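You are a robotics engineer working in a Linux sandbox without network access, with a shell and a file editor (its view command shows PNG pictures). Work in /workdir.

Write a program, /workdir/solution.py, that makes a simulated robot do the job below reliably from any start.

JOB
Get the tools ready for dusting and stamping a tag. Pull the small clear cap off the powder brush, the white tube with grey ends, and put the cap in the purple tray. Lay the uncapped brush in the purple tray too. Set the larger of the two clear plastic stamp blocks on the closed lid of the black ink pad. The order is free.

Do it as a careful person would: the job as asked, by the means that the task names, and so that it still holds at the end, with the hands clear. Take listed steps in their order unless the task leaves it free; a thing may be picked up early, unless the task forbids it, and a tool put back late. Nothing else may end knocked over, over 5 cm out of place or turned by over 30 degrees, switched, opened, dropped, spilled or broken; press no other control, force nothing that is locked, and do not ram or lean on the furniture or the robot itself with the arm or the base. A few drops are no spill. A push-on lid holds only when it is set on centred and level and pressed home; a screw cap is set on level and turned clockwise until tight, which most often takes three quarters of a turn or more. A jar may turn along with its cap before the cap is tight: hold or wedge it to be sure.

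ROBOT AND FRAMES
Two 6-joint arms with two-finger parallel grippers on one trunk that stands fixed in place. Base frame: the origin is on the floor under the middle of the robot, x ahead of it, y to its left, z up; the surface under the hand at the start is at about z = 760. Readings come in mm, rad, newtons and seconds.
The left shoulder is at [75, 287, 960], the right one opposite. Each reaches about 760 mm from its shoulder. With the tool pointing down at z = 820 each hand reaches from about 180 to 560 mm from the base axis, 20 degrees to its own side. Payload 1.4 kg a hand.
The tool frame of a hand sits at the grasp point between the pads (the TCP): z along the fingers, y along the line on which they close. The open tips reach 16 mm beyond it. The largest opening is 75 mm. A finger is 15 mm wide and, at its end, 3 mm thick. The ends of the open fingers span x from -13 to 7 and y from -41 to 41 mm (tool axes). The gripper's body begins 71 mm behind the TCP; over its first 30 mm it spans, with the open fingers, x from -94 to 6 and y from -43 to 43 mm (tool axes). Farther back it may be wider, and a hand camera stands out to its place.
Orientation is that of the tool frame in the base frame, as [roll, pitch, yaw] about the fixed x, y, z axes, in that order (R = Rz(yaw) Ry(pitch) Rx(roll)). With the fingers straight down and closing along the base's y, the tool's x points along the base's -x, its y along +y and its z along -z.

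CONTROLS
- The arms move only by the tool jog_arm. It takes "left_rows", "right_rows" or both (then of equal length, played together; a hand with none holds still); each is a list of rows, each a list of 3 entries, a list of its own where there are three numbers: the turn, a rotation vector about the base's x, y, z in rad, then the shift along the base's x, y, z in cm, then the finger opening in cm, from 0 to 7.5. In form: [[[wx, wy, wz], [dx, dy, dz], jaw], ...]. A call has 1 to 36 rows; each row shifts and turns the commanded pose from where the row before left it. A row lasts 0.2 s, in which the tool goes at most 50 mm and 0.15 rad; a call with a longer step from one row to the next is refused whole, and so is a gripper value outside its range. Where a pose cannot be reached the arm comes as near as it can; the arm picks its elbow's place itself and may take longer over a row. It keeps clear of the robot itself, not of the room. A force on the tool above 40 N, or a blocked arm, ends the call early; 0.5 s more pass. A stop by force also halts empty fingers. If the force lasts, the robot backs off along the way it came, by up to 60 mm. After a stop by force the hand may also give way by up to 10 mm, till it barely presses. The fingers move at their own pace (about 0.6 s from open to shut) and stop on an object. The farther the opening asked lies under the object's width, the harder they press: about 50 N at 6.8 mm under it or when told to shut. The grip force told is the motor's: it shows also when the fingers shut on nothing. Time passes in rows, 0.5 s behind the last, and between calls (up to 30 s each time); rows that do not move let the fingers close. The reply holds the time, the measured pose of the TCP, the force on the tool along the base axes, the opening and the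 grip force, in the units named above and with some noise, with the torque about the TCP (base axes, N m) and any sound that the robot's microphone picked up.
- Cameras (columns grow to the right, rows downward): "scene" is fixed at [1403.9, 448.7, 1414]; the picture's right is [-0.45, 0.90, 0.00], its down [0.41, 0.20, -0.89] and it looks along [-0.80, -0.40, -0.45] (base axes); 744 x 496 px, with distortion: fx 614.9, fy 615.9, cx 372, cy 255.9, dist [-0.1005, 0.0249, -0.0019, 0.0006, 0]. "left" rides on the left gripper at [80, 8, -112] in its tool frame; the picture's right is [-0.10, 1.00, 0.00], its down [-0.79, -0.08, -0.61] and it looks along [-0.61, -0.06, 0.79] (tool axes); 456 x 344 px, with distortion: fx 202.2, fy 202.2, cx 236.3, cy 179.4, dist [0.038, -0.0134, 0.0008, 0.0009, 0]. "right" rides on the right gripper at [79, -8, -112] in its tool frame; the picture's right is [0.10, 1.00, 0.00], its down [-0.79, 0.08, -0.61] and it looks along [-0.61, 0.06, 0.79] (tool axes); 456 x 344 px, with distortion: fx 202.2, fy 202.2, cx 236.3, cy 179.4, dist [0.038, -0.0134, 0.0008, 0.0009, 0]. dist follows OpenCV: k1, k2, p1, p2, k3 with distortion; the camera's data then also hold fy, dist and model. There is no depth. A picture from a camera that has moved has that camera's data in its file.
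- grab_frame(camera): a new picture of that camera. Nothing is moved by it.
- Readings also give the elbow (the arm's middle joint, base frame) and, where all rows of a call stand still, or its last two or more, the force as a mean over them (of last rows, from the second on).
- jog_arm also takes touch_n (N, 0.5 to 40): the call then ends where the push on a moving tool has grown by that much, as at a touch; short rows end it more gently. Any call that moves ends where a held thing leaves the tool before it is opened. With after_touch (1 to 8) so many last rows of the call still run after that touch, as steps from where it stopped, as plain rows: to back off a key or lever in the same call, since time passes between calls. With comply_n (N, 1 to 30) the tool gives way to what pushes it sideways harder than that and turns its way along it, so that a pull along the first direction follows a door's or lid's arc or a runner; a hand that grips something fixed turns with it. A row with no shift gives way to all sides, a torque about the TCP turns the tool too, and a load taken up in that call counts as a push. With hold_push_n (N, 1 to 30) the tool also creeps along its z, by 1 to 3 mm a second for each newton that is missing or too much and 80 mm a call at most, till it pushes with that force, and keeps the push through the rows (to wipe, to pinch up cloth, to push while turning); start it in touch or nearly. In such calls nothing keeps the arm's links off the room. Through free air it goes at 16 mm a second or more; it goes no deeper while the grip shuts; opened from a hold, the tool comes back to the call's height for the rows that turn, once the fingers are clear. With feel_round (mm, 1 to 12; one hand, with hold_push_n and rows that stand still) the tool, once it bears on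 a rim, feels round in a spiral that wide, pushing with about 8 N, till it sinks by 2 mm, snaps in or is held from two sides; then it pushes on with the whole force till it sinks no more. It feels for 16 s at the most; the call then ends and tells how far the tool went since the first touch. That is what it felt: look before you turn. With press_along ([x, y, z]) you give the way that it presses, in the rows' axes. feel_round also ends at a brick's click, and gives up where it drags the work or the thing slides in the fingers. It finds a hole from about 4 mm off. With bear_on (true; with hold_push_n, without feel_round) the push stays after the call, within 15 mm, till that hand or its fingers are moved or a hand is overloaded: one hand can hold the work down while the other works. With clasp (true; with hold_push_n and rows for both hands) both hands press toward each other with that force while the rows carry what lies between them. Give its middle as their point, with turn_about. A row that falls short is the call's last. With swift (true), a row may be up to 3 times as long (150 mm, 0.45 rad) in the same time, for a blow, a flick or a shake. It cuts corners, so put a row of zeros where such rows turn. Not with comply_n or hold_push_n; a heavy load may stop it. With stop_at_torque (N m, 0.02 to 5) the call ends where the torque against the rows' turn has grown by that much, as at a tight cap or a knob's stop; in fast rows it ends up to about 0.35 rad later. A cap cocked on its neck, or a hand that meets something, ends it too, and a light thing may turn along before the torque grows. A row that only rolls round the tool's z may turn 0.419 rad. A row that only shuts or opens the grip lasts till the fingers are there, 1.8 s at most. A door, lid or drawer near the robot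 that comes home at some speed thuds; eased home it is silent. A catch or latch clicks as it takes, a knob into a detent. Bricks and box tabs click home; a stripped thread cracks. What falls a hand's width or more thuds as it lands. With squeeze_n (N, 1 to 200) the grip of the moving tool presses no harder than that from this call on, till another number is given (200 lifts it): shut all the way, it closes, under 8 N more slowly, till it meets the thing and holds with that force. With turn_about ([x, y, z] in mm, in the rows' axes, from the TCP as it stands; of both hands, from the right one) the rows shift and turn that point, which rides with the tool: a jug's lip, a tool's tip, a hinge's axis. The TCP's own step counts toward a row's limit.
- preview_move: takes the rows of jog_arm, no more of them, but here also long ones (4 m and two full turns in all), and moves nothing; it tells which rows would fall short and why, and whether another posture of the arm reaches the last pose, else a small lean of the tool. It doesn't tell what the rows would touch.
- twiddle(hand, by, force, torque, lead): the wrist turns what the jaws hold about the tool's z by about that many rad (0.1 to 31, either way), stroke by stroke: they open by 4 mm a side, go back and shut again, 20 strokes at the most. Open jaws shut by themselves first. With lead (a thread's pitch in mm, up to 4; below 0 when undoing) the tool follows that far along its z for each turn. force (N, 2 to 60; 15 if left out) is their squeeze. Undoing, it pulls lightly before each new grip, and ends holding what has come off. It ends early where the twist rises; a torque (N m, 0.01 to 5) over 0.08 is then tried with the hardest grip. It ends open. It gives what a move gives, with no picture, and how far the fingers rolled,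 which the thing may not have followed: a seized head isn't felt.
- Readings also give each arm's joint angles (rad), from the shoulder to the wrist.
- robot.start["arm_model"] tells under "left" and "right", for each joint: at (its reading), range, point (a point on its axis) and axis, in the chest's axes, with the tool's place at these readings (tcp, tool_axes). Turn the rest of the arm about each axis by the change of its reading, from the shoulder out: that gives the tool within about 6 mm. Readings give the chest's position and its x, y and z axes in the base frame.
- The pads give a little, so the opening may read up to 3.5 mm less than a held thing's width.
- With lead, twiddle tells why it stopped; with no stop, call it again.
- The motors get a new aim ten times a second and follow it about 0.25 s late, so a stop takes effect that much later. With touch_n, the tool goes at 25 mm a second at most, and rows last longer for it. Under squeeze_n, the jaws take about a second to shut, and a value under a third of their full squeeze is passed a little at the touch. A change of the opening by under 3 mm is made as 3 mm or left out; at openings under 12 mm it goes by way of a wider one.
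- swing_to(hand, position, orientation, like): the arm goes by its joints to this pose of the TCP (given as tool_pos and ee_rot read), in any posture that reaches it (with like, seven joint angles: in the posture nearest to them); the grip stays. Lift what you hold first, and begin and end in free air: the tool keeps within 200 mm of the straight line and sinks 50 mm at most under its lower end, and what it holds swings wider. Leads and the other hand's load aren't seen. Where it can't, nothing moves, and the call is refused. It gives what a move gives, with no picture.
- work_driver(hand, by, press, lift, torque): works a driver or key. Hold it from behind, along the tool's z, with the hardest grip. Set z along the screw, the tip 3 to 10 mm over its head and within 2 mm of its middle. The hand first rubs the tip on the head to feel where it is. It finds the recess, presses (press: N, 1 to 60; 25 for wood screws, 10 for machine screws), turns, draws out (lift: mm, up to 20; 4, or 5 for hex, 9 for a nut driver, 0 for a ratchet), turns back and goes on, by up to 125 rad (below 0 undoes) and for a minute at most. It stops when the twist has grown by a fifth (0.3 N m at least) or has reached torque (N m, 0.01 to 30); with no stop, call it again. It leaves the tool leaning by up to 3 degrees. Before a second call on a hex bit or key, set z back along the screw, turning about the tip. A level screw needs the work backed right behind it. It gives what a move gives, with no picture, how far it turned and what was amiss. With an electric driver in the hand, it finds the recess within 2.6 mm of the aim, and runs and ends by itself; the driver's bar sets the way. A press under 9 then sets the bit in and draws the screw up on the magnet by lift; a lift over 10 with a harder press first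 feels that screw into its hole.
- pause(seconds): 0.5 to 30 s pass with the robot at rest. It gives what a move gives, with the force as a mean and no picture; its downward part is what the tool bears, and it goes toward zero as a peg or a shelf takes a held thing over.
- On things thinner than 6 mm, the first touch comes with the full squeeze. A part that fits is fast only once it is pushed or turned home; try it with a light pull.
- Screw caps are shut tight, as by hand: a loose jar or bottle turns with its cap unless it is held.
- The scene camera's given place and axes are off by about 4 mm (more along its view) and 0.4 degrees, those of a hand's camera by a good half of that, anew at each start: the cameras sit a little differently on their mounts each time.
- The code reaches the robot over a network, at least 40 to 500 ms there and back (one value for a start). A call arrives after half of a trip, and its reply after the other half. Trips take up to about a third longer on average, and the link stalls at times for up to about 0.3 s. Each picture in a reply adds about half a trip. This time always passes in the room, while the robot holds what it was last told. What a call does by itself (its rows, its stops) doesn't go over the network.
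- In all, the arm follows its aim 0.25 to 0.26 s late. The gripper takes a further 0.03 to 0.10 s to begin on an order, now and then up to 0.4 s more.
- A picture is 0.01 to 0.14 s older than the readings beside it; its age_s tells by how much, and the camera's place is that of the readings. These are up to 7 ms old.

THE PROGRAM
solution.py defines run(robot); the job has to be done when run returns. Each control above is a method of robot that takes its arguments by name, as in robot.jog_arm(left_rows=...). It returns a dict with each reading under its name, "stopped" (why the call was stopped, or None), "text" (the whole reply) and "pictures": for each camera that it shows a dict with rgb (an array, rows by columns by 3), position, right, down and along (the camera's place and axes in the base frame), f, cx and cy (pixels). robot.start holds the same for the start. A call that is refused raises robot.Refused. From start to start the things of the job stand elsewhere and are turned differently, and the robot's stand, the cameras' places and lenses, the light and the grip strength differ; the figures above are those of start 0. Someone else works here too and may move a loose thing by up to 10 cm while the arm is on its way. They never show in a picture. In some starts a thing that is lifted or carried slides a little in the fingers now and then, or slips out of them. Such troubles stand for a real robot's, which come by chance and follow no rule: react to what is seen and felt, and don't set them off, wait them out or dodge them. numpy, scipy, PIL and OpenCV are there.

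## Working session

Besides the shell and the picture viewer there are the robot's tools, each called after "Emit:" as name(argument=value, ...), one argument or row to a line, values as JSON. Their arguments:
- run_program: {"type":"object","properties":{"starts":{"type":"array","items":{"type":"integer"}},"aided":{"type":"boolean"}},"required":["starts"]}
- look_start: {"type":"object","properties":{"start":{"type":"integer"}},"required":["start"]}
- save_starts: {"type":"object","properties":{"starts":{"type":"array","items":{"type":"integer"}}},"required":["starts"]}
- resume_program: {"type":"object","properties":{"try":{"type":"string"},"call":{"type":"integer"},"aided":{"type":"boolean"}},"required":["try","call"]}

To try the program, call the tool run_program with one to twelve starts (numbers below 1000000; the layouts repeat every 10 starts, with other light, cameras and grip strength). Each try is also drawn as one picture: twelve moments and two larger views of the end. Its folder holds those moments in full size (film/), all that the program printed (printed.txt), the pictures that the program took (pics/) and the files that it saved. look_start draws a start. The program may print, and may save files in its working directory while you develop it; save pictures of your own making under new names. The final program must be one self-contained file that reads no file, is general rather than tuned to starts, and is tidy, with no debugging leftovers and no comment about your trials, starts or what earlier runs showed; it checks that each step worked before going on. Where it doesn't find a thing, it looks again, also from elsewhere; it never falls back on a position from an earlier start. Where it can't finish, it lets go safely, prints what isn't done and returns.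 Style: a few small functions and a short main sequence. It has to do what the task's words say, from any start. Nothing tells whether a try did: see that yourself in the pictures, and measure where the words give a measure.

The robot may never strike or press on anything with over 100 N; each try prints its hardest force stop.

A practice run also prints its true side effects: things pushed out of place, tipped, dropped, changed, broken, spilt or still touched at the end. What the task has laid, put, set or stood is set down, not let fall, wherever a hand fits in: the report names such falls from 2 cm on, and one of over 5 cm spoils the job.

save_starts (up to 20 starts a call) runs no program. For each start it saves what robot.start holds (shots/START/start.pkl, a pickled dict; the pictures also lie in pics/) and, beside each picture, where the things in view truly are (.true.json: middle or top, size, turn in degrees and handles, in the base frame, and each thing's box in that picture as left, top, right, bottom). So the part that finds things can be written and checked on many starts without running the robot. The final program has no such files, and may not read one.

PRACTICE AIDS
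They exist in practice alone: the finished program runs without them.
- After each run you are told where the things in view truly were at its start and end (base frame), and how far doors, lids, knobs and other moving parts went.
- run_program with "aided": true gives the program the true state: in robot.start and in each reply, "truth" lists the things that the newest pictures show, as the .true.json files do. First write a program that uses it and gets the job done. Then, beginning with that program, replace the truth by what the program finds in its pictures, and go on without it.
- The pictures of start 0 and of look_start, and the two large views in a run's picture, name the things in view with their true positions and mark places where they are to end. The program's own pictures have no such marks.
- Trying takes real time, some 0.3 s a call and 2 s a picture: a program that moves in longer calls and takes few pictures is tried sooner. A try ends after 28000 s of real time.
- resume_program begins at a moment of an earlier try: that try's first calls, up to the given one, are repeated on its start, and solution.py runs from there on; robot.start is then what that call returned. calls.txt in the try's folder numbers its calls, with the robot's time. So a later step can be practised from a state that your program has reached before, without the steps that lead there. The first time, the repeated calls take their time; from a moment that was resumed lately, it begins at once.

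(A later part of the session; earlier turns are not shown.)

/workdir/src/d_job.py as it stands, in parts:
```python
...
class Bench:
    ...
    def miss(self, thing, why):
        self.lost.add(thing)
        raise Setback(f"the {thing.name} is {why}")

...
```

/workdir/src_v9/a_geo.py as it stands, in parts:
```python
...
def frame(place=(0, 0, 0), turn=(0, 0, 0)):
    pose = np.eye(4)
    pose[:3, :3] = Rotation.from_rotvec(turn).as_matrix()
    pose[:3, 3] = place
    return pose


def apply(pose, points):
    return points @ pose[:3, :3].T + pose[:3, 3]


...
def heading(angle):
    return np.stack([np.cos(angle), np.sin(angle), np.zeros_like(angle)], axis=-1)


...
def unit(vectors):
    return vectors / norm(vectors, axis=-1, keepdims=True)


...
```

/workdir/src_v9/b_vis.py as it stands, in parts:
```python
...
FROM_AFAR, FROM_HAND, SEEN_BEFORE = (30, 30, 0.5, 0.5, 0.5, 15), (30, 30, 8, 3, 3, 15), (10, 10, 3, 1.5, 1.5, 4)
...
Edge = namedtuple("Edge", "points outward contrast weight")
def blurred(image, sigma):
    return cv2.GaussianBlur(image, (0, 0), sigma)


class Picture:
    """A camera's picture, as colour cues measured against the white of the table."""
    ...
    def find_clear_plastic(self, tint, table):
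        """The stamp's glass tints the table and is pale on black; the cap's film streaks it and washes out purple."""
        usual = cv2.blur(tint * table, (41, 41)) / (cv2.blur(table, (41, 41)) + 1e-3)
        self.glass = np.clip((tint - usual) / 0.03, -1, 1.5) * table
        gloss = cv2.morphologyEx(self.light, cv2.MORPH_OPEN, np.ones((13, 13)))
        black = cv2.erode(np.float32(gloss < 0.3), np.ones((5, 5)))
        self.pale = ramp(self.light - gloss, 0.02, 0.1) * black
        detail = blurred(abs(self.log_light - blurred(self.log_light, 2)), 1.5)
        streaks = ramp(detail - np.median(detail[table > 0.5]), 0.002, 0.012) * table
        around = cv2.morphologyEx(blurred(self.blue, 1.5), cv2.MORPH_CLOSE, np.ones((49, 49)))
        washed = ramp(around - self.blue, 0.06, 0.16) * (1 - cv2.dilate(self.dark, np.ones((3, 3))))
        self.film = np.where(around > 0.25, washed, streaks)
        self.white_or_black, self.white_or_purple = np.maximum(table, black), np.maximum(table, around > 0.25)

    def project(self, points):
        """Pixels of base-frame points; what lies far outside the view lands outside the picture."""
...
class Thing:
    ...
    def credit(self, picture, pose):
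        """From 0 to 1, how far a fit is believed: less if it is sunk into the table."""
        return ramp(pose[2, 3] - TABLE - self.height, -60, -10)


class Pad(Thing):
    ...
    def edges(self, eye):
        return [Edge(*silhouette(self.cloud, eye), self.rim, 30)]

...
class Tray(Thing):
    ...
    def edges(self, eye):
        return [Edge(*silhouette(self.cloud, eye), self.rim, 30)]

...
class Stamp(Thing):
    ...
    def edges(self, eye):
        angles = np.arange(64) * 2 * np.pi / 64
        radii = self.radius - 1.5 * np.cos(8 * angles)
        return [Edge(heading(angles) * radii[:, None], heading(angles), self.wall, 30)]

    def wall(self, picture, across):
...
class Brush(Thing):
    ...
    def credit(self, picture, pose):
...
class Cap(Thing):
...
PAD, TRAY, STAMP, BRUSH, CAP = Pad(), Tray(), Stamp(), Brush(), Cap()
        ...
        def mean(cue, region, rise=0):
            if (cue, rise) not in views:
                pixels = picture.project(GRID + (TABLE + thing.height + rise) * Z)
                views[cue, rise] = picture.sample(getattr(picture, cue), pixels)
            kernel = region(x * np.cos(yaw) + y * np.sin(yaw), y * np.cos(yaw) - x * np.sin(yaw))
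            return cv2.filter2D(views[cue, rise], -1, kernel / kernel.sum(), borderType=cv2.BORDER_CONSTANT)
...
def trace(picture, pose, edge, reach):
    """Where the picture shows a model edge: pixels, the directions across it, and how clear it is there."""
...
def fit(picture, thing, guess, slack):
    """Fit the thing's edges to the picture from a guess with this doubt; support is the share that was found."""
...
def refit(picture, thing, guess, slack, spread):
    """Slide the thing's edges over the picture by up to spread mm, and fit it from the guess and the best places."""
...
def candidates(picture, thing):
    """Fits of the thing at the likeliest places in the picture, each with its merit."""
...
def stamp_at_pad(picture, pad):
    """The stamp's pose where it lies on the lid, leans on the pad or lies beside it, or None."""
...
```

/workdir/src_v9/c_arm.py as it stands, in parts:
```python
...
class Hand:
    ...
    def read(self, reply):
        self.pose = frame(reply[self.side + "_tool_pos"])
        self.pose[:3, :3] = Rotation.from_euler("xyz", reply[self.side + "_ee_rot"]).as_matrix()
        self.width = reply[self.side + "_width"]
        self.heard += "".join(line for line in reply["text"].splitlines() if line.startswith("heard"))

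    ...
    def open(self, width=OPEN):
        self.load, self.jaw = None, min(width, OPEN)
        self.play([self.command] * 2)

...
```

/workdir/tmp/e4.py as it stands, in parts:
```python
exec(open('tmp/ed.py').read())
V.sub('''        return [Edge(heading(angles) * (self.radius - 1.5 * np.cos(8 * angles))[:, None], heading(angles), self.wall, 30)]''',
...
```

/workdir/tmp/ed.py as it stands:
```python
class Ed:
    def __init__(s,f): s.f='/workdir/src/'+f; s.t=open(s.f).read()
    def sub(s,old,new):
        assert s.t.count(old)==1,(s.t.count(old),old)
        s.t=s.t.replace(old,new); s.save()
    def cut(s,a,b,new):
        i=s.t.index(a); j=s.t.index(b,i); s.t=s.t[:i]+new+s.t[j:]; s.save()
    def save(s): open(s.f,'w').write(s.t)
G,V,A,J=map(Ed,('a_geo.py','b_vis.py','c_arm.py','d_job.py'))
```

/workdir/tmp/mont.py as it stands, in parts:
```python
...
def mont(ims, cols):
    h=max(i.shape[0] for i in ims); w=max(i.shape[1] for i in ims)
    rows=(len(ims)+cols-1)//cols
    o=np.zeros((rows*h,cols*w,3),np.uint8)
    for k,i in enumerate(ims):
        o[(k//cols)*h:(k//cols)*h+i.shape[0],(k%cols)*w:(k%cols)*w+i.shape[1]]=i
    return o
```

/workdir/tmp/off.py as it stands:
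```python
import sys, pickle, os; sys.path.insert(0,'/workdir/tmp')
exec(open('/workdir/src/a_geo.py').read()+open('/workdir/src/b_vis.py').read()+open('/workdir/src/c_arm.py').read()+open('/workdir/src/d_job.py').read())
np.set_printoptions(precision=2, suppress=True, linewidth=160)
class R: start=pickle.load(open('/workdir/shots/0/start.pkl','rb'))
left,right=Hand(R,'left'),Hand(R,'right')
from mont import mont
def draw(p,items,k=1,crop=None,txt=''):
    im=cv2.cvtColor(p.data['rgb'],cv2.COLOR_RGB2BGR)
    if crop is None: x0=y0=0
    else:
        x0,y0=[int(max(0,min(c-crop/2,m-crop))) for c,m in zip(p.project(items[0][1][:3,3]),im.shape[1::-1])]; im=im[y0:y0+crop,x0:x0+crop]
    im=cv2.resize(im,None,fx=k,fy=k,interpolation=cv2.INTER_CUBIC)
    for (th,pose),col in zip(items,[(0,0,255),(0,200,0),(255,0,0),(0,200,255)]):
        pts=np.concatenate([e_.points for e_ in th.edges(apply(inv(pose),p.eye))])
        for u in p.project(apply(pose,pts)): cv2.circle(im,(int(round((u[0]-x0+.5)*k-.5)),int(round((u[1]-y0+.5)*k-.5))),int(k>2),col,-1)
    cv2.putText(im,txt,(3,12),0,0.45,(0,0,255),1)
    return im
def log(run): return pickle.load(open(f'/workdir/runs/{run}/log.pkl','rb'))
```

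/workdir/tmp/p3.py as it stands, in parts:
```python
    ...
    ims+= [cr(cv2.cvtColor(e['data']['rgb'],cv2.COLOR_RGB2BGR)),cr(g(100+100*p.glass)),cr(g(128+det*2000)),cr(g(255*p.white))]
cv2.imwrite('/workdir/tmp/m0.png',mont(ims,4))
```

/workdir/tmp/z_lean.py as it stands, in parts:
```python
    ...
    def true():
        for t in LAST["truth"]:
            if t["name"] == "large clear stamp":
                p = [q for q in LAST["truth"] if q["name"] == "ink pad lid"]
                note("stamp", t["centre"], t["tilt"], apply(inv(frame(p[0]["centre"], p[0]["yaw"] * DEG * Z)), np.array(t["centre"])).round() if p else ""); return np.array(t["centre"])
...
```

```bash
cd /workdir && cat > tmp/stset.py <<'E'
"""stamp regression set: (name, data, cam, true centre or None, logged pose or None, kind)"""
exec(open('/workdir/tmp/off.py').read())
import glob, json
D=[]; rng=np.random.default_rng(0)
def things(t): return t['things'] if isinstance(t,dict) else t
for d in sorted(glob.glob('/workdir/runs/0*_start*')):
    r=d.split('/')[-1]
    if r<'020' or not os.path.exists(d+'/log.pkl'): continue
    L=log(r); n=0; neg=[]
    for i,e in enumerate(L):
        res=[q for q in e.get('result',[]) if q[0]=='Stamp']
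        tr=[t for t in things(e['truth']) if t['name']=='large clear stamp'] if e['truth'] else []
        c=np.array(tr[0]['centre'],float) if tr else None
        name=f'{r[1:3]}_{r[9:]}.{i}'
        if res and e['cam']!='scene':
            pose=res[-1][2]; onpad=any(q[0]=='Pad' for q in e['result'])
            if c is None and pose is None: continue
            if n<(12 if r.endswith('131') else 4) or onpad and n<6:
                pad=[q[2] for q in e['result'] if q[0]=='Pad']
                D.append((name,e['data'],e['cam'],c,pose,'pad' if onpad else 'table',pad[0] if pad else None)); n+=1
        elif e['cam']!='scene' and 'set_stamp' not in e['tag'] and not res: neg.append((name,e['data'],e['cam'],c,None,'neg',None))
    if neg: D+= [neg[k] for k in rng.choice(len(neg),min(2,len(neg)),replace=False)]
for s in range(40):
    st=pickle.load(open(f'/workdir/shots/{s}/start.pkl','rb'))
    T=json.load(open(glob.glob(f'/workdir/shots/{s}/pics/*scene.true.json')[0]))
    c=np.array([t for t in T['things'] if t['name']=='large clear stamp'][0]['centre'],float)
    D.append((f's{s}',st['pictures']['scene'],'scene',c,None,'scene',None))
import collections; print(collections.Counter(d[5] for d in D))
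pickle.dump(D,open('/workdir/tmp/stset.pkl','wb'))
E
OMP_NUM_THREADS=1 python tmp/stset.py; ls -la tmp/stset.pkl
```

```text
Counter({'table': 270, 'neg': 172, 'pad': 121, 'scene': 40})
-rw-r--r-- 1 agent agent 309650077 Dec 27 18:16 tmp/stset.pkl
```

```bash
cd /workdir && cat > tmp/steval.py <<'E'
"""python tmp/steval.py NAME [stride]: evaluate the stamp detection of the present sources"""
exec(open('/workdir/tmp/off.py').read())
from multiprocessing import Pool
cv2.setNumThreads(1)
D=pickle.load(open('/workdir/tmp/stset.pkl','rb'))
def one(k):
    name,data,cam,c,pose,kind,pad=D[k]
    p=Picture(data,*((420,FROM_HAND) if cam!='scene' else ()))
    ref=pose[:3,3] if pose is not None else c
    if kind=='pad':
        r=stamp_at_pad(p,pad) if pad is not None else None
        return dict(name=name,kind=kind,r=r,old=pose,sup=0 if r is None else fit(p,STAMP,r,(1,1,1,.3,.3,.3)).support)
    cs=[(m*STAMP.credit(p,q),q) for m,q in candidates(p,STAMP)]
    off=lambda q: 999 if ref is None else norm((q[:3,3]-ref)[:2])
    good=max([m for m,q in cs if off(q)<22],default=0); bad=max([(m,tuple(q[:3,3])) for m,q in cs if off(q)>=35],default=(0,None))
    s=fit(p,STAMP,pose,FROM_HAND) if pose is not None else refit(p,STAMP,frame(c),p.slack,20) if kind!='neg' else None
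    return dict(name=name,kind=kind,good=good,bad=bad[0],badat=bad[1],sup=s and s.support,r=s and s.pose,old=pose)
if __name__=='__main__':
    with Pool(2) as P: R_=P.map(one,range(0,len(D),int(sys.argv[2]) if len(sys.argv)>2 else 1),4)
    pickle.dump(R_,open(f'/workdir/tmp/st_{sys.argv[1]}.pkl','wb'))
E
cat > tmp/strep.py <<'E'
import pickle,sys,numpy as np
np.set_printoptions(precision=2,suppress=True,linewidth=160)
base={r['name']:r for r in pickle.load(open('/workdir/tmp/st_old.pkl','rb'))}
for n in sys.argv[1:]:
    R=pickle.load(open(f'/workdir/tmp/st_{n}.pkl','rb')); print('==',n)
    for kind in 'table','scene','neg','pad':
        Q=[r for r in R if r['kind']==kind]; P=lambda k,q: np.percentile([r[k] for r in Q],q)
        if kind in('table','scene'): print(kind,len(Q),'good',P('good',[0,2,5,10,25,50]),'<.5:',sum(r['good']<.5 for r in Q),'sup',P('sup',[0,2,5,10,50]))
        if kind!='pad': print(kind,'bad',P('bad',[50,90,98,100]),[(r['name'],round(float(r['bad']),2)) for r in Q if r['bad']>.45][:8])
        if kind=='pad': print('pad none',sum(r['r'] is None for r in Q),'sup',P('sup',[5,10,25,50]))
        if kind!='neg':
            d=np.array([r['r'][:3,3]-base[r['name']]['r'][:3,3] for r in Q if r['r'] is not None and base[r['name']]['r'] is not None]); print('   shift mean',d.mean(0),'pct',np.percentile(np.linalg.norm(d,axis=1),[50,90,98]))
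E
time OMP_NUM_THREADS=1 python tmp/steval.py old && python tmp/strep.py old
```

```text
== old
table 270 good [0.   0.1  0.33 0.37 0.43 0.54] <.5: 114 sup [0.   0.38 0.46 0.53 0.75]
table bad [0.15 0.22 0.3  0.39] []
   shift mean [0. 0. 0.] pct [0. 0. 0.]
scene 40 good [0.   0.   0.   0.75 0.83 0.87] <.5: 3 sup [0.84 0.84 0.84 0.88 0.95]
scene bad [0.27 0.35 0.42 0.43] []
   shift mean [0. 0. 0.] pct [0. 0. 0.]
neg bad [0.17 0.37 0.61 0.65] [('22_45.24', 0.49), ('26_48.56', 0.5), ('26_52.24', 0.46), ('26_55.20', 0.56), ('27_67.19', 0.48), ('27_68.29', 0.47), ('28_102.15', 0.65), ('28_102.14', 0.65)]
pad none 33 sup [0.   0.   0.   0.72]
   shift mean [0. 0. 0.] pct [0. 0. 0.]
real	4m3.459s
user	7m44.232s
sys	0m9.133s
```

```bash
cd /workdir && python - <<'E'
exec(open('tmp/ed.py').read())
V.sub('''        self.glass = np.clip((tint - usual) / 0.03, -1, 1.5) * table
''','''        lines = cv2.morphologyEx(self.log_light, cv2.MORPH_BLACKHAT, np.ones((7, 7)))
        self.glass = np.clip((tint - usual + lines - np.median(lines[table > 0.5])) / 0.03, -1, 1.5) * table
''')
E
time OMP_NUM_THREADS=1 python tmp/steval.py a && python tmp/strep.py a
```

```text
== a
table 270 good [0.   0.11 0.43 0.48 0.55 0.62] <.5: 39 sup [0.   0.43 0.47 0.51 0.65]
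table bad [0.21 0.34 0.45 0.56] [('22_44.4', 0.53), ('23_34.5', 0.56), ('28_102.1', 0.51), ('31_72.1', 0.48), ('37_131.11', 0.47)]
   shift mean [-0.75  0.82  0.9 ] pct [3.5  7.29 9.67]
scene 40 good [0.   0.   0.   0.75 0.82 0.89] <.5: 3 sup [0.73 0.76 0.77 0.81 0.91]
scene bad [0.4  0.48 0.57 0.59] [('s0', 0.46), ('s6', 0.46), ('s7', 0.54), ('s8', 0.59), ('s9', 0.46), ('s16', 0.47), ('s21', 0.49), ('s23', 0.48)]
   shift mean [2.84 0.45 0.99] pct [ 6.55 23.47 30.45]
neg bad [0.29 0.5  0.61 0.7 ] [('20_21.6', 0.52), ('20_25.19', 0.54), ('23_43.25', 0.47), ('23_44.38', 0.61), ('24_23.30', 0.46), ('24_47.28', 0.49), ('24_49.42', 0.5), ('26_48.56', 0.61)]
pad none 30 sup [0.   0.   0.57 0.74]
   shift mean [-0.43 -0.2   0.87] pct [1.85 6.53 8.4 ]
real	2m55.268s
user	5m40.848s
sys	0m5.657s
```

```bash
cd /workdir && cat > tmp/p4.py <<'E'
exec(open('/workdir/tmp/off.py').read())
D=pickle.load(open('/workdir/tmp/stset.pkl','rb'))
old=pickle.load(open('/workdir/tmp/st_old.pkl','rb'))
ks=[k for k,r in enumerate(old) if r['kind']=='table' and r['old'] is not None]
ks.sort(key=lambda k: old[k]['sup'])
pick_=ks[0:12:2]+ks[40:260:38]
ims=[]
for k in pick_:
    name,data,cam,c,pose,kind,pad=D[k]; p=Picture(data,420,FROM_HAND)
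    u=p.project(pose[:3,3]); x0,y0=[int(max(0,min(a-70,m-140))) for a,m in zip(u,(456,344))]
    cr=lambda im: cv2.resize(im[y0:y0+140,x0:x0+140],(224,224),interpolation=cv2.INTER_CUBIC)
    g=lambda a: cv2.cvtColor(np.clip(a,0,255).astype(np.uint8),cv2.COLOR_GRAY2BGR)
    red, green, blue = np.log(p.rgb + 0.03).transpose(2, 0, 1); tint=(green+blue)/2-red
    det=p.log_light-blurred(p.log_light,5)
    a=cr(cv2.cvtColor(data['rgb'],cv2.COLOR_RGB2BGR)); cv2.putText(a,'%s %.2f'%(name,old[k]['sup']),(2,12),0,.45,(0,0,255),1)
    b=cr(g(128+det*2000))
    for v in p.project(apply(pose,STAMP.edges(None)[0].points)): cv2.circle(b,(int((v[0]-x0+.5)*1.6),int((v[1]-y0+.5)*1.6)),0,(0,0,255),-1)
    ims+= [a,cr(g(100+100*(tint-np.median(tint[y0:y0+140,x0:x0+140]))/.03)),b]
cv2.imwrite('/workdir/tmp/m0.png',mont(ims,6))
E
OMP_NUM_THREADS=1 python tmp/p4.py
```

```text
(no output)
```

View /workdir/tmp/m0.png

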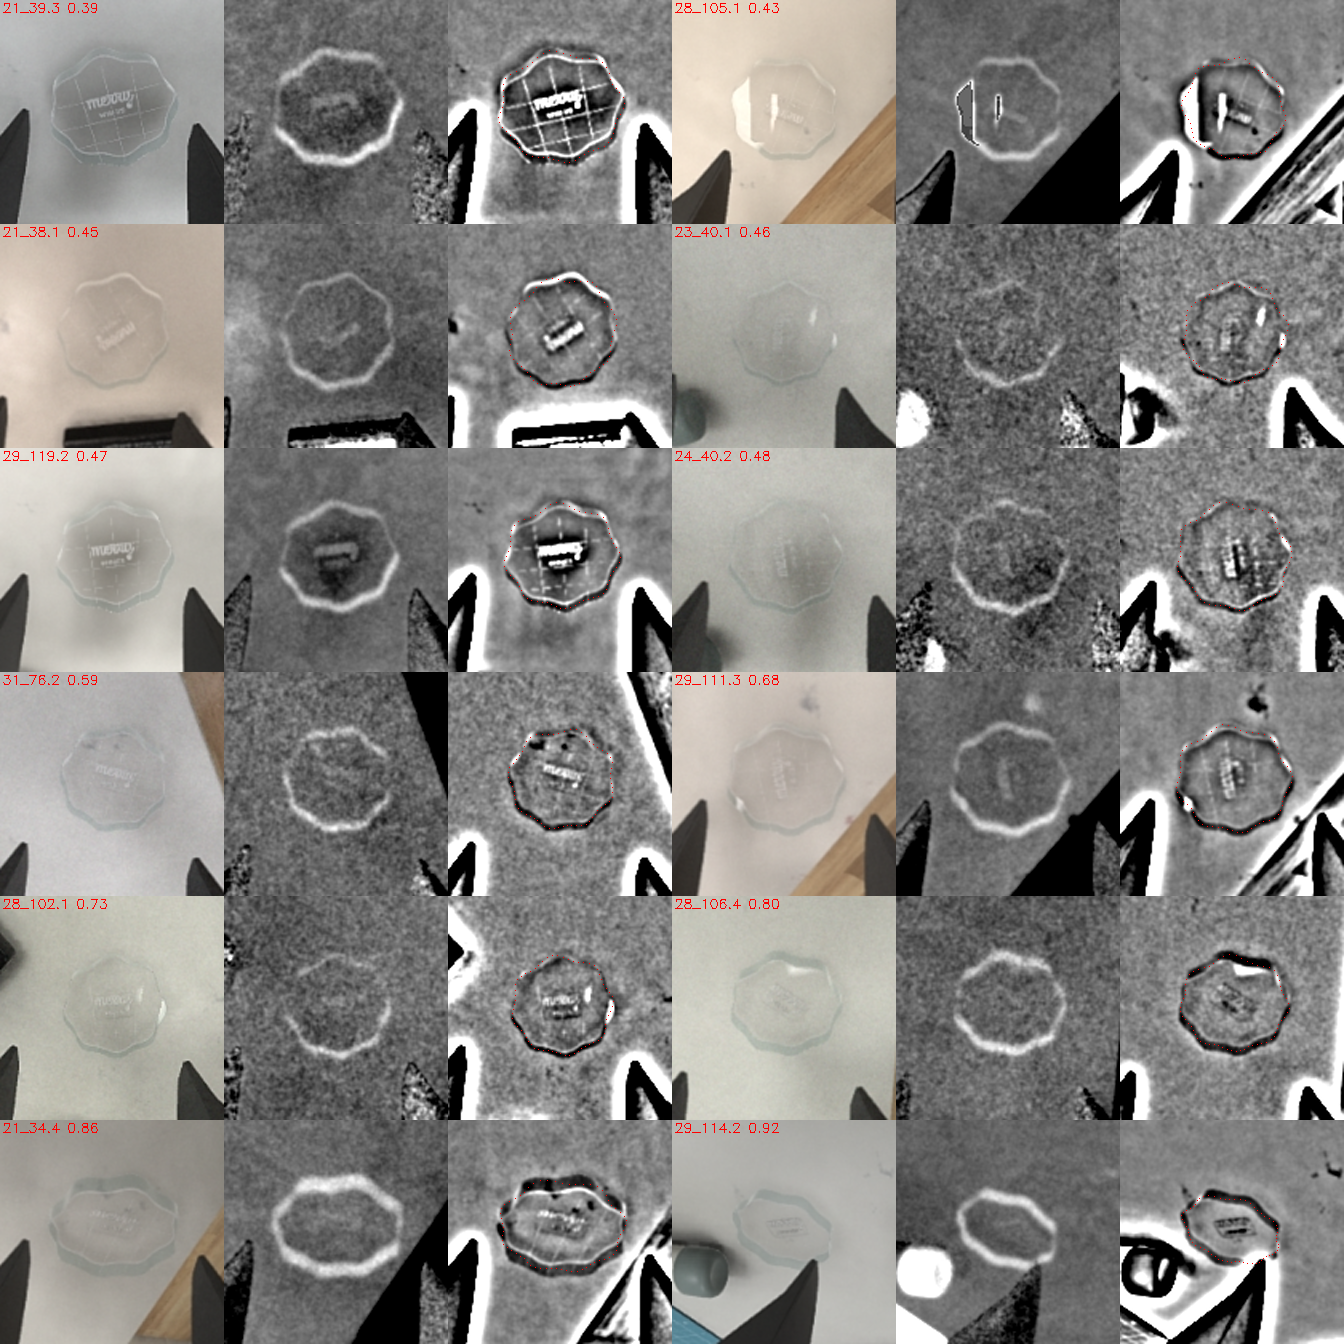

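```bash
cd /workdir && cp src_v9/b_vis.py src/b_vis.py && cat > tmp/p5.py <<'E'
exec(open('/workdir/tmp/off.py').read())
D=pickle.load(open('/workdir/tmp/stset.pkl','rb'))
ims=[]
for name,data,cam,c,pose,kind,pad in D:
    if name not in('21_39.3','29_119.2','21_38.1','28_105.1','24_40.2','29_111.3'): continue
    p=Picture(data,420,FROM_HAND); s=fit(p,STAMP,pose,FROM_HAND); pose=s.pose
    e=STAMP.edges(None)[0]; f,n,cl=trace(p,pose,e,2.5); px=p.project(apply(pose,e.points)); miss=((px-f)*n).sum(1)
    print(name,'%.2f'%s.support,'clear %.2f'%cl.mean(),'inl %.2f'%(abs(miss)<1.2).mean(),pose[:3,3]); print(cl[::2]); print(miss[::2])
    u=p.project(pose[:3,3]); x0,y0=[int(max(0,min(a-56,m-112))) for a,m in zip(u,(456,344))]
    b=cv2.resize(cv2.cvtColor(np.clip(100+100*p.glass,0,255).astype(np.uint8),cv2.COLOR_GRAY2BGR)[y0:y0+112,x0:x0+112],(448,448),interpolation=cv2.INTER_CUBIC)
    for v in px: cv2.circle(b,(int((v[0]-x0+.5)*4),int((v[1]-y0+.5)*4)),1,(0,0,255),-1)
    cv2.putText(b,name,(2,12),0,.45,(0,0,255),1); ims.append(b)
cv2.imwrite('/workdir/tmp/m0.png',mont(ims,3))
E
OMP_NUM_THREADS=1 python tmp/p5.py
```

```text
21_38.1 0.45 clear 0.77 inl 0.53 [253.68 -76.57 768.88]
[1.   0.08 1.   1.   0.   0.95 0.94 0.56 0.   1.   1.   0.85 0.07 0.01 0.43 0.23 0.   1.   0.93 1.   1.   1.   1.   1.   1.   1.   1.   1.   1.   1.   1.
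 1.  ]
[-2.   -0.75  1.75 -0.25 -2.25 -0.75  1.25 -1.   -2.25 -0.5   1.5  -0.75  2.5  -2.    1.   -1.   -1.    0.25  1.25 -0.5  -1.75  0.5   1.75 -0.25 -1.5  -0.25
  1.    0.   -1.5   0.    1.25 -0.5 ]
21_39.3 0.39 clear 0.89 inl 0.38 [388.28  18.84 765.07]
[1.   1.   1.   1.   1.   1.   1.   1.   1.   0.57 0.   0.6  1.   1.   1.   1.   1.   1.   1.   1.   0.69 0.63 0.27 1.   0.86 1.   1.   1.   1.   1.   1.
 1.  ]
[-1.5   0.25  2.25  0.25 -1.25  0.5   2.5   0.   -2.25  1.    1.75 -0.25 -2.25  0.    2.25  0.25 -2.25  0.25  2.5  -0.25 -2.25 -0.5   2.    0.25 -2.25 -0.5
  1.5  -0.5  -1.75  0.25  1.25 -0.25]
24_40.2 0.48 clear 0.81 inl 0.50 [390.5    4.59 771.52]
[1.   1.   1.   1.   1.   1.   1.   1.   1.   1.   0.81 0.   0.   1.   1.   0.74 1.   1.   0.26 0.64 0.83 0.36 0.56 0.91 0.   1.   1.   1.   1.   1.   1.
 1.  ]
[-1.   -0.75  1.75  1.25 -1.25 -0.75  2.    0.   -1.25 -1.75  1.    2.5  -2.25 -0.5   2.5   1.   -1.75  0.    1.25  1.   -2.25  0.25  1.    0.   -1.25 -0.25
  1.    1.   -1.25 -0.75  0.25  0.25]
28_105.1 0.43 clear 0.81 inl 0.55 [263.41  26.47 767.04]
[1.   1.   1.   1.   1.   1.   1.   1.   1.   0.62 0.2  0.29 0.25 1.   1.   0.94 1.   1.   1.   1.   1.   0.86 0.21 1.   0.36 0.22 0.89 1.   1.   1.   1.
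 1.  ]
[-1.75 -0.75  1.    0.25 -1.    0.    2.    1.   -0.5  -0.5  -1.75  2.   -0.25  0.5   2.25  1.75 -0.5  -0.75  0.75  0.5  -1.75 -2.   -0.25  0.75  2.5  -2.25
 -1.75 -2.    1.25  1.25  0.25 -0.25]
29_111.3 0.68 clear 0.86 inl 0.73 [ 253.8  -135.68  764.67]
[1.   1.   1.   1.   1.   1.   1.   1.   1.   1.   1.   1.   1.   1.   1.   0.83 0.27 0.61 0.24 1.   1.   1.   1.   1.   1.   1.   1.   0.94 0.35 0.74 0.09
 1.  ]
[-1.    0.5   1.25 -0.5  -1.    0.75  1.   -0.5  -0.75  0.75  1.   -0.25 -1.    0.25  1.   -0.75 -0.5   1.    0.5  -0.75 -1.    1.5   2.25 -0.5  -1.5   1.
  2.   -0.5  -1.75  0.75  0.25 -1.5 ]
29_119.2 0.47 clear 0.86 inl 0.48 [388.89  17.68 764.3 ]
[1.   1.   1.   1.   1.   1.   1.   1.   0.94 0.55 0.16 0.22 1.   1.   1.   1.   1.   1.   0.97 1.   0.92 0.13 0.31 0.52 1.   1.   1.   1.   1.   1.   1.
 1.  ]
[-1.25  0.5   1.75  0.   -1.5   0.75  1.75  0.   -1.5   0.75  2.25 -0.5  -2.25  0.75  2.25 -0.5  -2.    1.    2.5   0.   -2.    0.75  1.75 -0.25 -2.    0.
  1.5  -0.5  -2.    0.    1.25 -0.5 ]
```

View /workdir/tmp/m0.png

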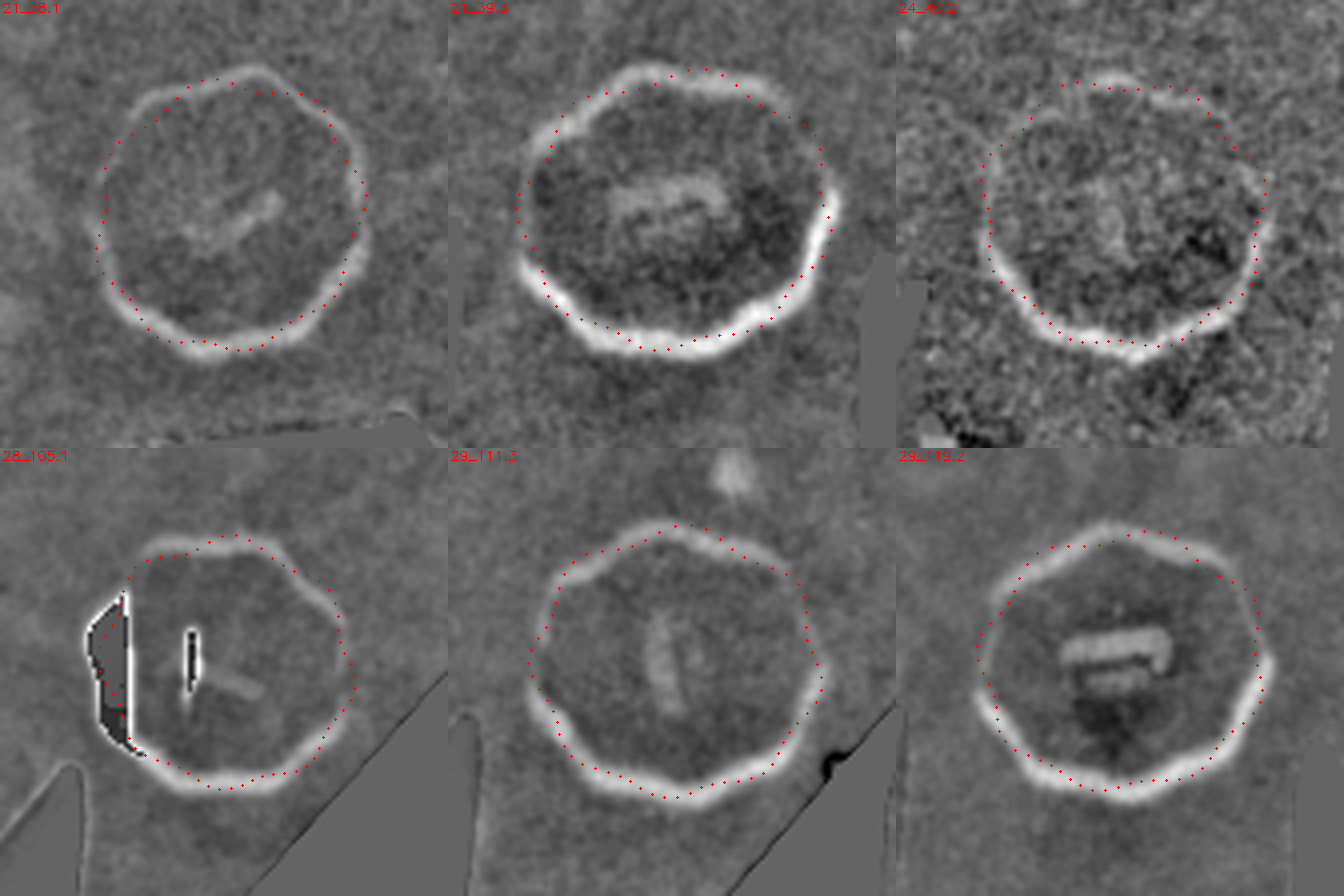

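```bash
cd /workdir && python - <<'E'
exec(open('tmp/ed.py').read())
V.sub('''        radii = self.radius - 1.5 * np.cos(8 * angles)
        return [Edge(heading(angles) * radii[:, None], heading(angles), self.wall, 30)]
''','''        points = heading(angles) * (self.radius - 1.5 * np.cos(8 * angles))[:, None]
        along = np.roll(points, -1, axis=0) - np.roll(points, 1, axis=0)
        return [Edge(points, unit(np.cross(along, Z)), self.wall, 30)]
''')
E
time OMP_NUM_THREADS=1 python tmp/steval.py b && python tmp/strep.py b
```

```text
== b
table 270 good [0.   0.13 0.47 0.54 0.61 0.7 ] <.5: 16 sup [0.   0.5  0.69 0.76 0.88]
table bad [0.15 0.23 0.29 0.41] []
   shift mean [ 0.09  0.07 -0.16] pct [0.78 2.29 6.84]
scene 40 good [0.   0.   0.   0.76 0.82 0.87] <.5: 3 sup [0.83 0.85 0.86 0.87 0.94]
scene bad [0.28 0.34 0.41 0.41] []
   shift mean [ 0.36 -0.32 -0.07] pct [ 0.4   9.77 16.76]
neg bad [0.17 0.4  0.63 0.7 ] [('22_45.24', 0.46), ('24_23.30', 0.46), ('26_48.56', 0.5), ('26_52.24', 0.5), ('26_55.20', 0.57), ('27_67.19', 0.54), ('28_102.15', 0.7), ('28_102.14', 0.64)]
pad none 31 sup [0.   0.   0.   0.78]
   shift mean [-0.01 -0.12  0.19] pct [0.79 2.05 3.  ]
real	3m9.421s
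user	6m7.565s
sys	0m6.303s
```

```bash
cd /workdir && cat > tmp/stshow.py <<'E'
exec(open('/workdir/tmp/off.py').read())
D=pickle.load(open('/workdir/tmp/stset.pkl','rb')); R_=pickle.load(open(f'/workdir/tmp/st_{sys.argv[1]}.pkl','rb'))
ims=[]
for d,r in zip(D,R_):
    name,data,cam,c,pose,kind,pad=d
    if not eval(sys.argv[2]): continue
    p=Picture(data); q=frame(r['badat']) if kind=='neg' else r['r']
    im=draw(p,[(STAMP,q)] if q is not None else [],1,None,''); im=cv2.resize(im,(304,229))
    cv2.putText(im,'%s g%.2f s%.2f b%.2f'%(name,r.get('good',0),r['sup'] or 0,r.get('bad',0)),(3,12),0,.45,(0,0,255),1); ims.append(im)
cv2.imwrite('/workdir/tmp/m0.png',mont(ims,5)); print(len(ims))
E
OMP_NUM_THREADS=1 python tmp/stshow.py b "kind in('table','scene') and r['good']<.5 or kind=='neg' and r['bad']>.5"
```

```text
27
```

View /workdir/tmp/m0.png

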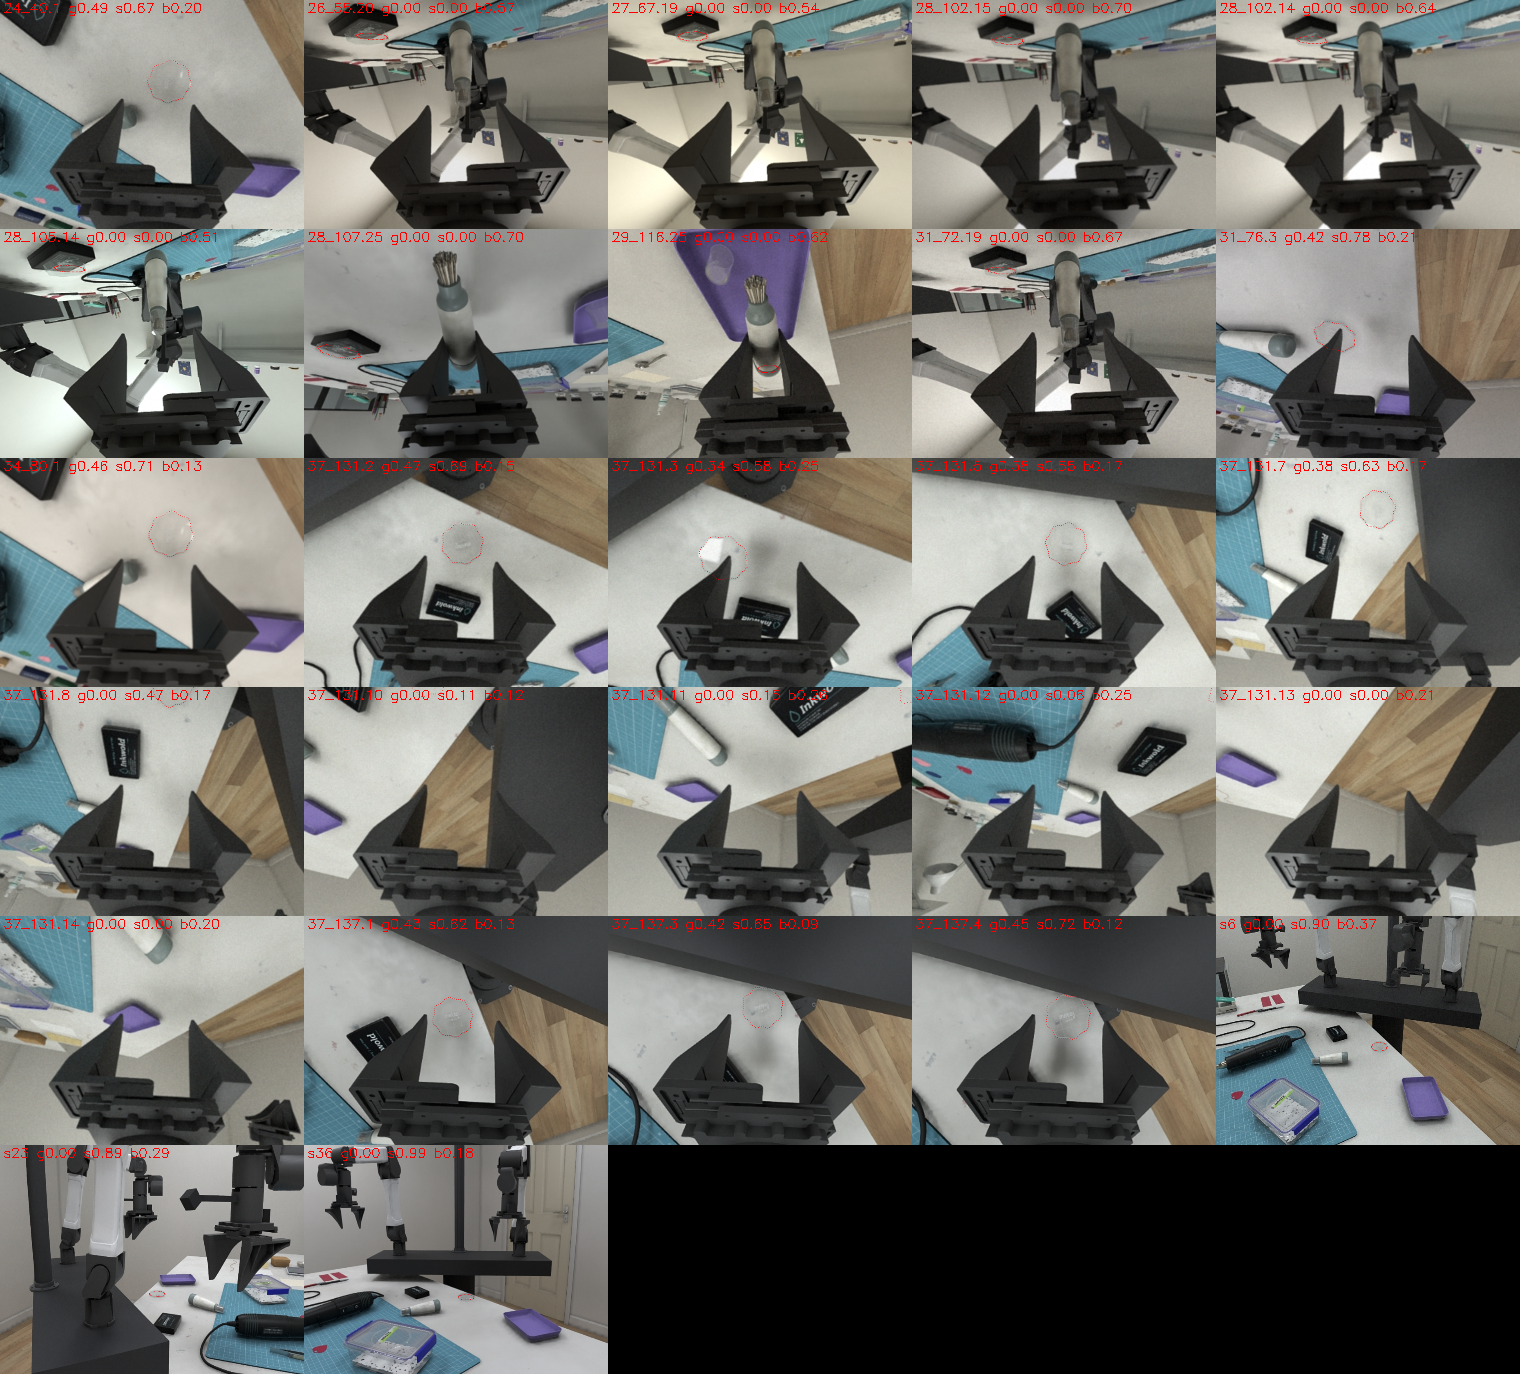

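```bash
cd /workdir && grep -n -A45 "grip left cap" runs/037_start131/notes.txt | cut -c1-260 | head -70
```

```text
102:[201 t468 p86] grip left cap 20.4
103-[202 t471 p86] SOUND ['heard: pop']
104-[209 t483 p87] search left tray [701.  98. 771.] 0.74 [16.  -7.9 -2.7]
105-[213 t489 p88] search left tray [715. 100. 773.] 0.59 [14.1  2.4  1.3]
106-[219 t496 p88] touch left [(12.7, 3.1), (5.2, 1.2), (5.6, 1.6)] lag 7.6 strain 0.00 [ 1.  -0.8  5.6]
107-[224 t501 p89] search left tray [693. 100. 776.] 0.89 [-21.9  -0.4   2.2]
108-[224 t501 p89] search left cap [678. 101. 776.] 0.71 [17.8 -5.8  4.8]
109-[224 t501 p89] LIES cap True [[-7.0, 2.0, -3.0]]
110-[228 t511 p90] refit right brush 0.76 [-0.2  0.8 -1. ] 2 deg
111-[242 t528 p90] touch right [(8.0, 2.3), (4.2, -0.9), (4.7, -1.0), (-1.2, 1.0), (-2.5, -1.0), (-2.7, 0.3), (-8.7, 1.8), (-8.8, 1.0), (-9.6, 4.4)] lag 9.9 strain 0.00 [ 2.1  0.6 -9.6]
112-[250 t545 p91] search left brush [452.   3. 775.] 0.91 [-5.5 -3.1 -1.3]
113-[252 t547 p92] search left brush [451.   8. 777.] 0.79 [-0.3  5.5  2.2]
114-[254 t548 p93] search left brush [458.  -0. 774.] 0.67 [ 6.2 -8.2 -2.9]
115-[261 t560 p93] pregrip left lag [ 0.  -0.2 -1.9] strain 0.00 pitch/roll [-42.  -8.] in tool [-5.1  0.8 18.1]
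116-[263 t563 p93] grip left brush 28.5
117-[266 t566 p94] refit left brush 0.75 [-3.2  5.4  2.9] 2 deg
118-[268 t571 p95] search left tray [695. 107. 776.] 0.59 [1.2 6.9 1.9]
119-[270 t574 p96] search left tray [694. 107. 777.] 0.70 [-0.7 -0.2  1.5]
120-[274 t580 p97] search left tray [694. 106. 777.] 0.69 [-0.3 -0.5 -0.7]
121-[280 t588 p97] touch left [(23.3, 6.0), (23.1, 5.1)] lag 53.0 strain 0.15 [11.4 -4.2 23.1]
122-[285 t593 p98] search left tray [692.  97. 778.] 0.70 [-1.4 -9.2  4.3]
123-[285 t593 p98] search left brush [700. 105. 797.] 0.77 [ -1.1 -10.4  21. ]
124-[285 t593 p98] LIES brush False [[69.0, 11.0, 2.0], [-40.0, -0.0, 2.0]]
125-[285 t593 p98] SETBACK the brush is not well placed on the tray stow_brush/place/miss
126-[287 t606 p99] search scene brush None 0.00 
127-[289 t615 p100] search left brush None 0.00 
128-[291 t621 p101] search left brush None 0.00 
129-[293 t629 p102] search left brush None 0.00 
130-[295 t637 p103] search left brush None 0.00 
131-[297 t644 p104] search left brush None 0.00 
132-[299 t651 p105] search left brush None 0.00 
133-[301 t656 p106] search left brush None 0.00 
134-[303 t663 p107] search left brush None 0.00 
135-[305 t670 p108] search left brush None 0.00 
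136-[307 t676 p109] search left brush None 0.00 
137-[307 t676 p109] SETBACK the brush is nowhere to be seen stow_brush/place/find/miss
138-[309 t684 p110] search scene brush None 0.00 
139-[311 t692 p111] search left brush None 0.00 
140-[313 t699 p112] search left brush None 0.00 
141-[315 t706 p113] search left brush None 0.00 
142-[317 t714 p114] search left brush None 0.00 
143-[319 t721 p115] search left brush None 0.00 
144-[321 t729 p116] search left brush None 0.00 
145-[323 t736 p117] search left brush None 0.00 
146-[325 t744 p118] search left brush None 0.00 
147-[327 t752 p119] search left brush None 0.00 
```

```bash
cd /workdir && OMP_NUM_THREADS=1 python tmp/show.py 037_start131 "[87,88,89,95,97,98]" 3 m0; grep -n "^2[01][0-9] left\|^27[0-9] left\|^28[0-3] left" runs/037_start131/trace.txt | cut -c1-220
```

```text
141
109:200 left rows 3 cmd [424.9  39.7 905.2] at [426.3  39.5 902.5] lead [-0.  -0.6  0.4 -0.3 -0.  -0.1] F [1.1, -1.5, -0.1] w 20.4 uncap/pull_cap/_grip2/grip
110:202 left rows 13 cmd [408.6  69.7 944.4] at [412.1  67.5 943.8] lead [ 0.2 -0.9  0.5  0.9 -0.3  0.7] F [2.9, -1.3, -1.4] w 20.4 uncap/pull_cap
111:208 left rows 26 cmd [603.9 115.9 825.9] at [604.6 115.5 830.9] lead [-0.1  0.9 -0.8  0.7  0.5 -0.2] F [-11.5, 5.4, -0.5] w 20.4 stow_cap/place/approach/travel
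112:210 left rows 2 cmd [620.4 108.7 803.4] at [622.7 109.5 812.3] lead [-0.4  0.8  0.4 -0.7  0.8  0.4] F [-4.2, 1.5, 2.1] w 20.4 stow_cap/place/approach/move
113:211 left rows 1 cmd [626.2 104.9 819.1] at [625.8 106.9 815.7] lead [-0.3 -0.3  0.1 -0.3  0.3  0.2] F [4.0, -1.2, -1.2] w 20.4 stow_cap/place/approach/move
114:212 left rows 1 cmd [622.1 109.5 813.1] at [624.  108.5 813.9] lead [ 0.1 -0.3  0.5  0.  -0.1 -0.3] F [2.3, -1.1, -0.5] w 20.4 stow_cap/place/approach/move
115:214 left rows 2 cmd [649.1 111.  796.1] at [650.8 108.5 802.6] lead [ 0.2  0.4  0.4 -0.3 -0.4  0.5] F [-14.2, 4.8, 1.7] w 20.4 stow_cap/place/put/move
116:215 left rows 1 cmd [650.1 109.6 805.6] at [648.6 107.4 799.4] lead [ 0.3 -0.9  0.7 -0.5 -0.3  0.3] F [-3.1, 2.3, 0.4] w 20.4 stow_cap/place/put/move
117:216 left rows 1 cmd [651.  112.1 807.4] at [649.7 109.7 800.1] lead [ 0.2 -1.1  0.9 -0.6  0.2 -0.4] F [2.0, -0.6, -2.5] w 20.4 stow_cap/place/put/move
118:217 left rows 2 cmd [644.7 110.2 780.8] at [651.1 106.7 795.8] lead [ 0.1  0.7  1.4 -0.7  0.1 -0.2] F [-0.3, 0.2, 3.1] w 20.4 stow_cap/place/put/_td2/touch_down/move
119:218 left rows 1 cmd [643.  113.4 774.1] at [650.1 108.7 788.3] lead [ 0.2  0.6  1.2 -0.1  0.1 -0.3] F [2.5, -1.9, 1.2] w 20.4 stow_cap/place/put/_td2/touch_down/move
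120:219 left rows 1 cmd [648.6 109.8 781.1] at [650.3 108.4 788.7] lead [ 0.   0.8 -0.3  0.2  0.2  0. ] F [-4.3, 0.8, 1.6] w 20.4 stow_cap/place/put/_td2/touch_down/move
160:271 left rows 1 cmd [666.5 125.9 812. ] at [667.1 123.7 822.3] lead [ 0.2  1.3 -0.6  0.2 -0.3  0.5] F [-7.3, 1.6, 2.8] w 28.5 stow_brush/place/approach/move
161:272 left rows 1 cmd [666.1 119.1 810.6] at [663.8 122.7 813.7] lead [-0.1  1.1 -1.2 -0.1 -0.4  0.1] F [-12.6, 3.1, 1.7] w 28.5 stow_brush/place/approach/move
162:273 left rows 1 cmd [675.5 119.1 836.7] at [668.2 119.7 821.2] lead [ 0.2 -0.8 -1.  -0.3 -0.2  0.2] F [-8.9, 2.1, -1.9] w 28.5 stow_brush/place/approach/move
163:275 left rows 1 cmd [683.2 120.  806.4] at [681.9 117.9 814.6] lead [ 0.3  1.3 -1.   0.1 -0.4 -0. ] F [-6.2, 0.4, 2.1] w 28.5 stow_brush/place/put/move
164:276 left rows 1 cmd [674.7 123.4 790.2] at [682.  118.1 813.4] lead [ 0.4  1.8  0.4  0.5 -0.3  0.2] F [0.2, -0.2, 2.8] w 28.5 stow_brush/place/put/move
165:277 left rows 1 cmd [671.1 123.9 782.8] at [682.6 117.4 812.3] lead [0.2 2.2 0.1 1.7 0.2 0.4] F [-11.0, 2.6, 5.9] w 28.5 stow_brush/place/put/move
166:278 left rows 1 cmd [671.9 124.6 781.8] at [683.5 117.3 812.3] lead [ 0.3  2.4 -0.2  2.1  0.   0.6] F [-6.8, 1.4, 4.1] w 28.5 stow_brush/place/put/move
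167:279 left rows 3 cmd [670.6 122.8 768.4] at [689.  113.5 811.3] lead [0.3 2.9 0.8 2.3 0.2 0.6] F [-11.5, 3.6, 6.0] w 28.5 tow_brush/place/put/_td2/touch_down/move
168:280 left rows 2 cmd [664.7 127.9 758.1] at [690.4 115.6 811.1] lead [0.3 3.3 1.1 3.6 0.5 0.9] F [3.9, -0.9, 5.1] w 28.5 tow_brush/place/put/_td2/touch_down/move
169:281 left rows 1 cmd [690.4 115.6 818.9] at [690.9 113.5 813.6] lead [ 0.1 -0.5 -0.6  1.6  0.2  0.2] F [-3.7, 0.7, -0.2] w 28.5 stow_brush/place/put/ease_off
170:282 left rows 2 cmd [690.4 115.6 818.9] at [688.6 114.5 812.3] lead [ 0.1 -0.3 -0.8  1.   0.2  0.2] F [2.5, -1.4, -1.8] w 42.5 stow_brush/place/put/open
171:283 left rows 4 cmd [690.1 114.1 857.5] at [687.4 114.  843.3] lead [ 0.1 -1.1 -0.5  0.5 -0.   0. ] F [-0.7, 1.1, -1.9] w 42.5 stow_brush/place/put/withdraw/move
```

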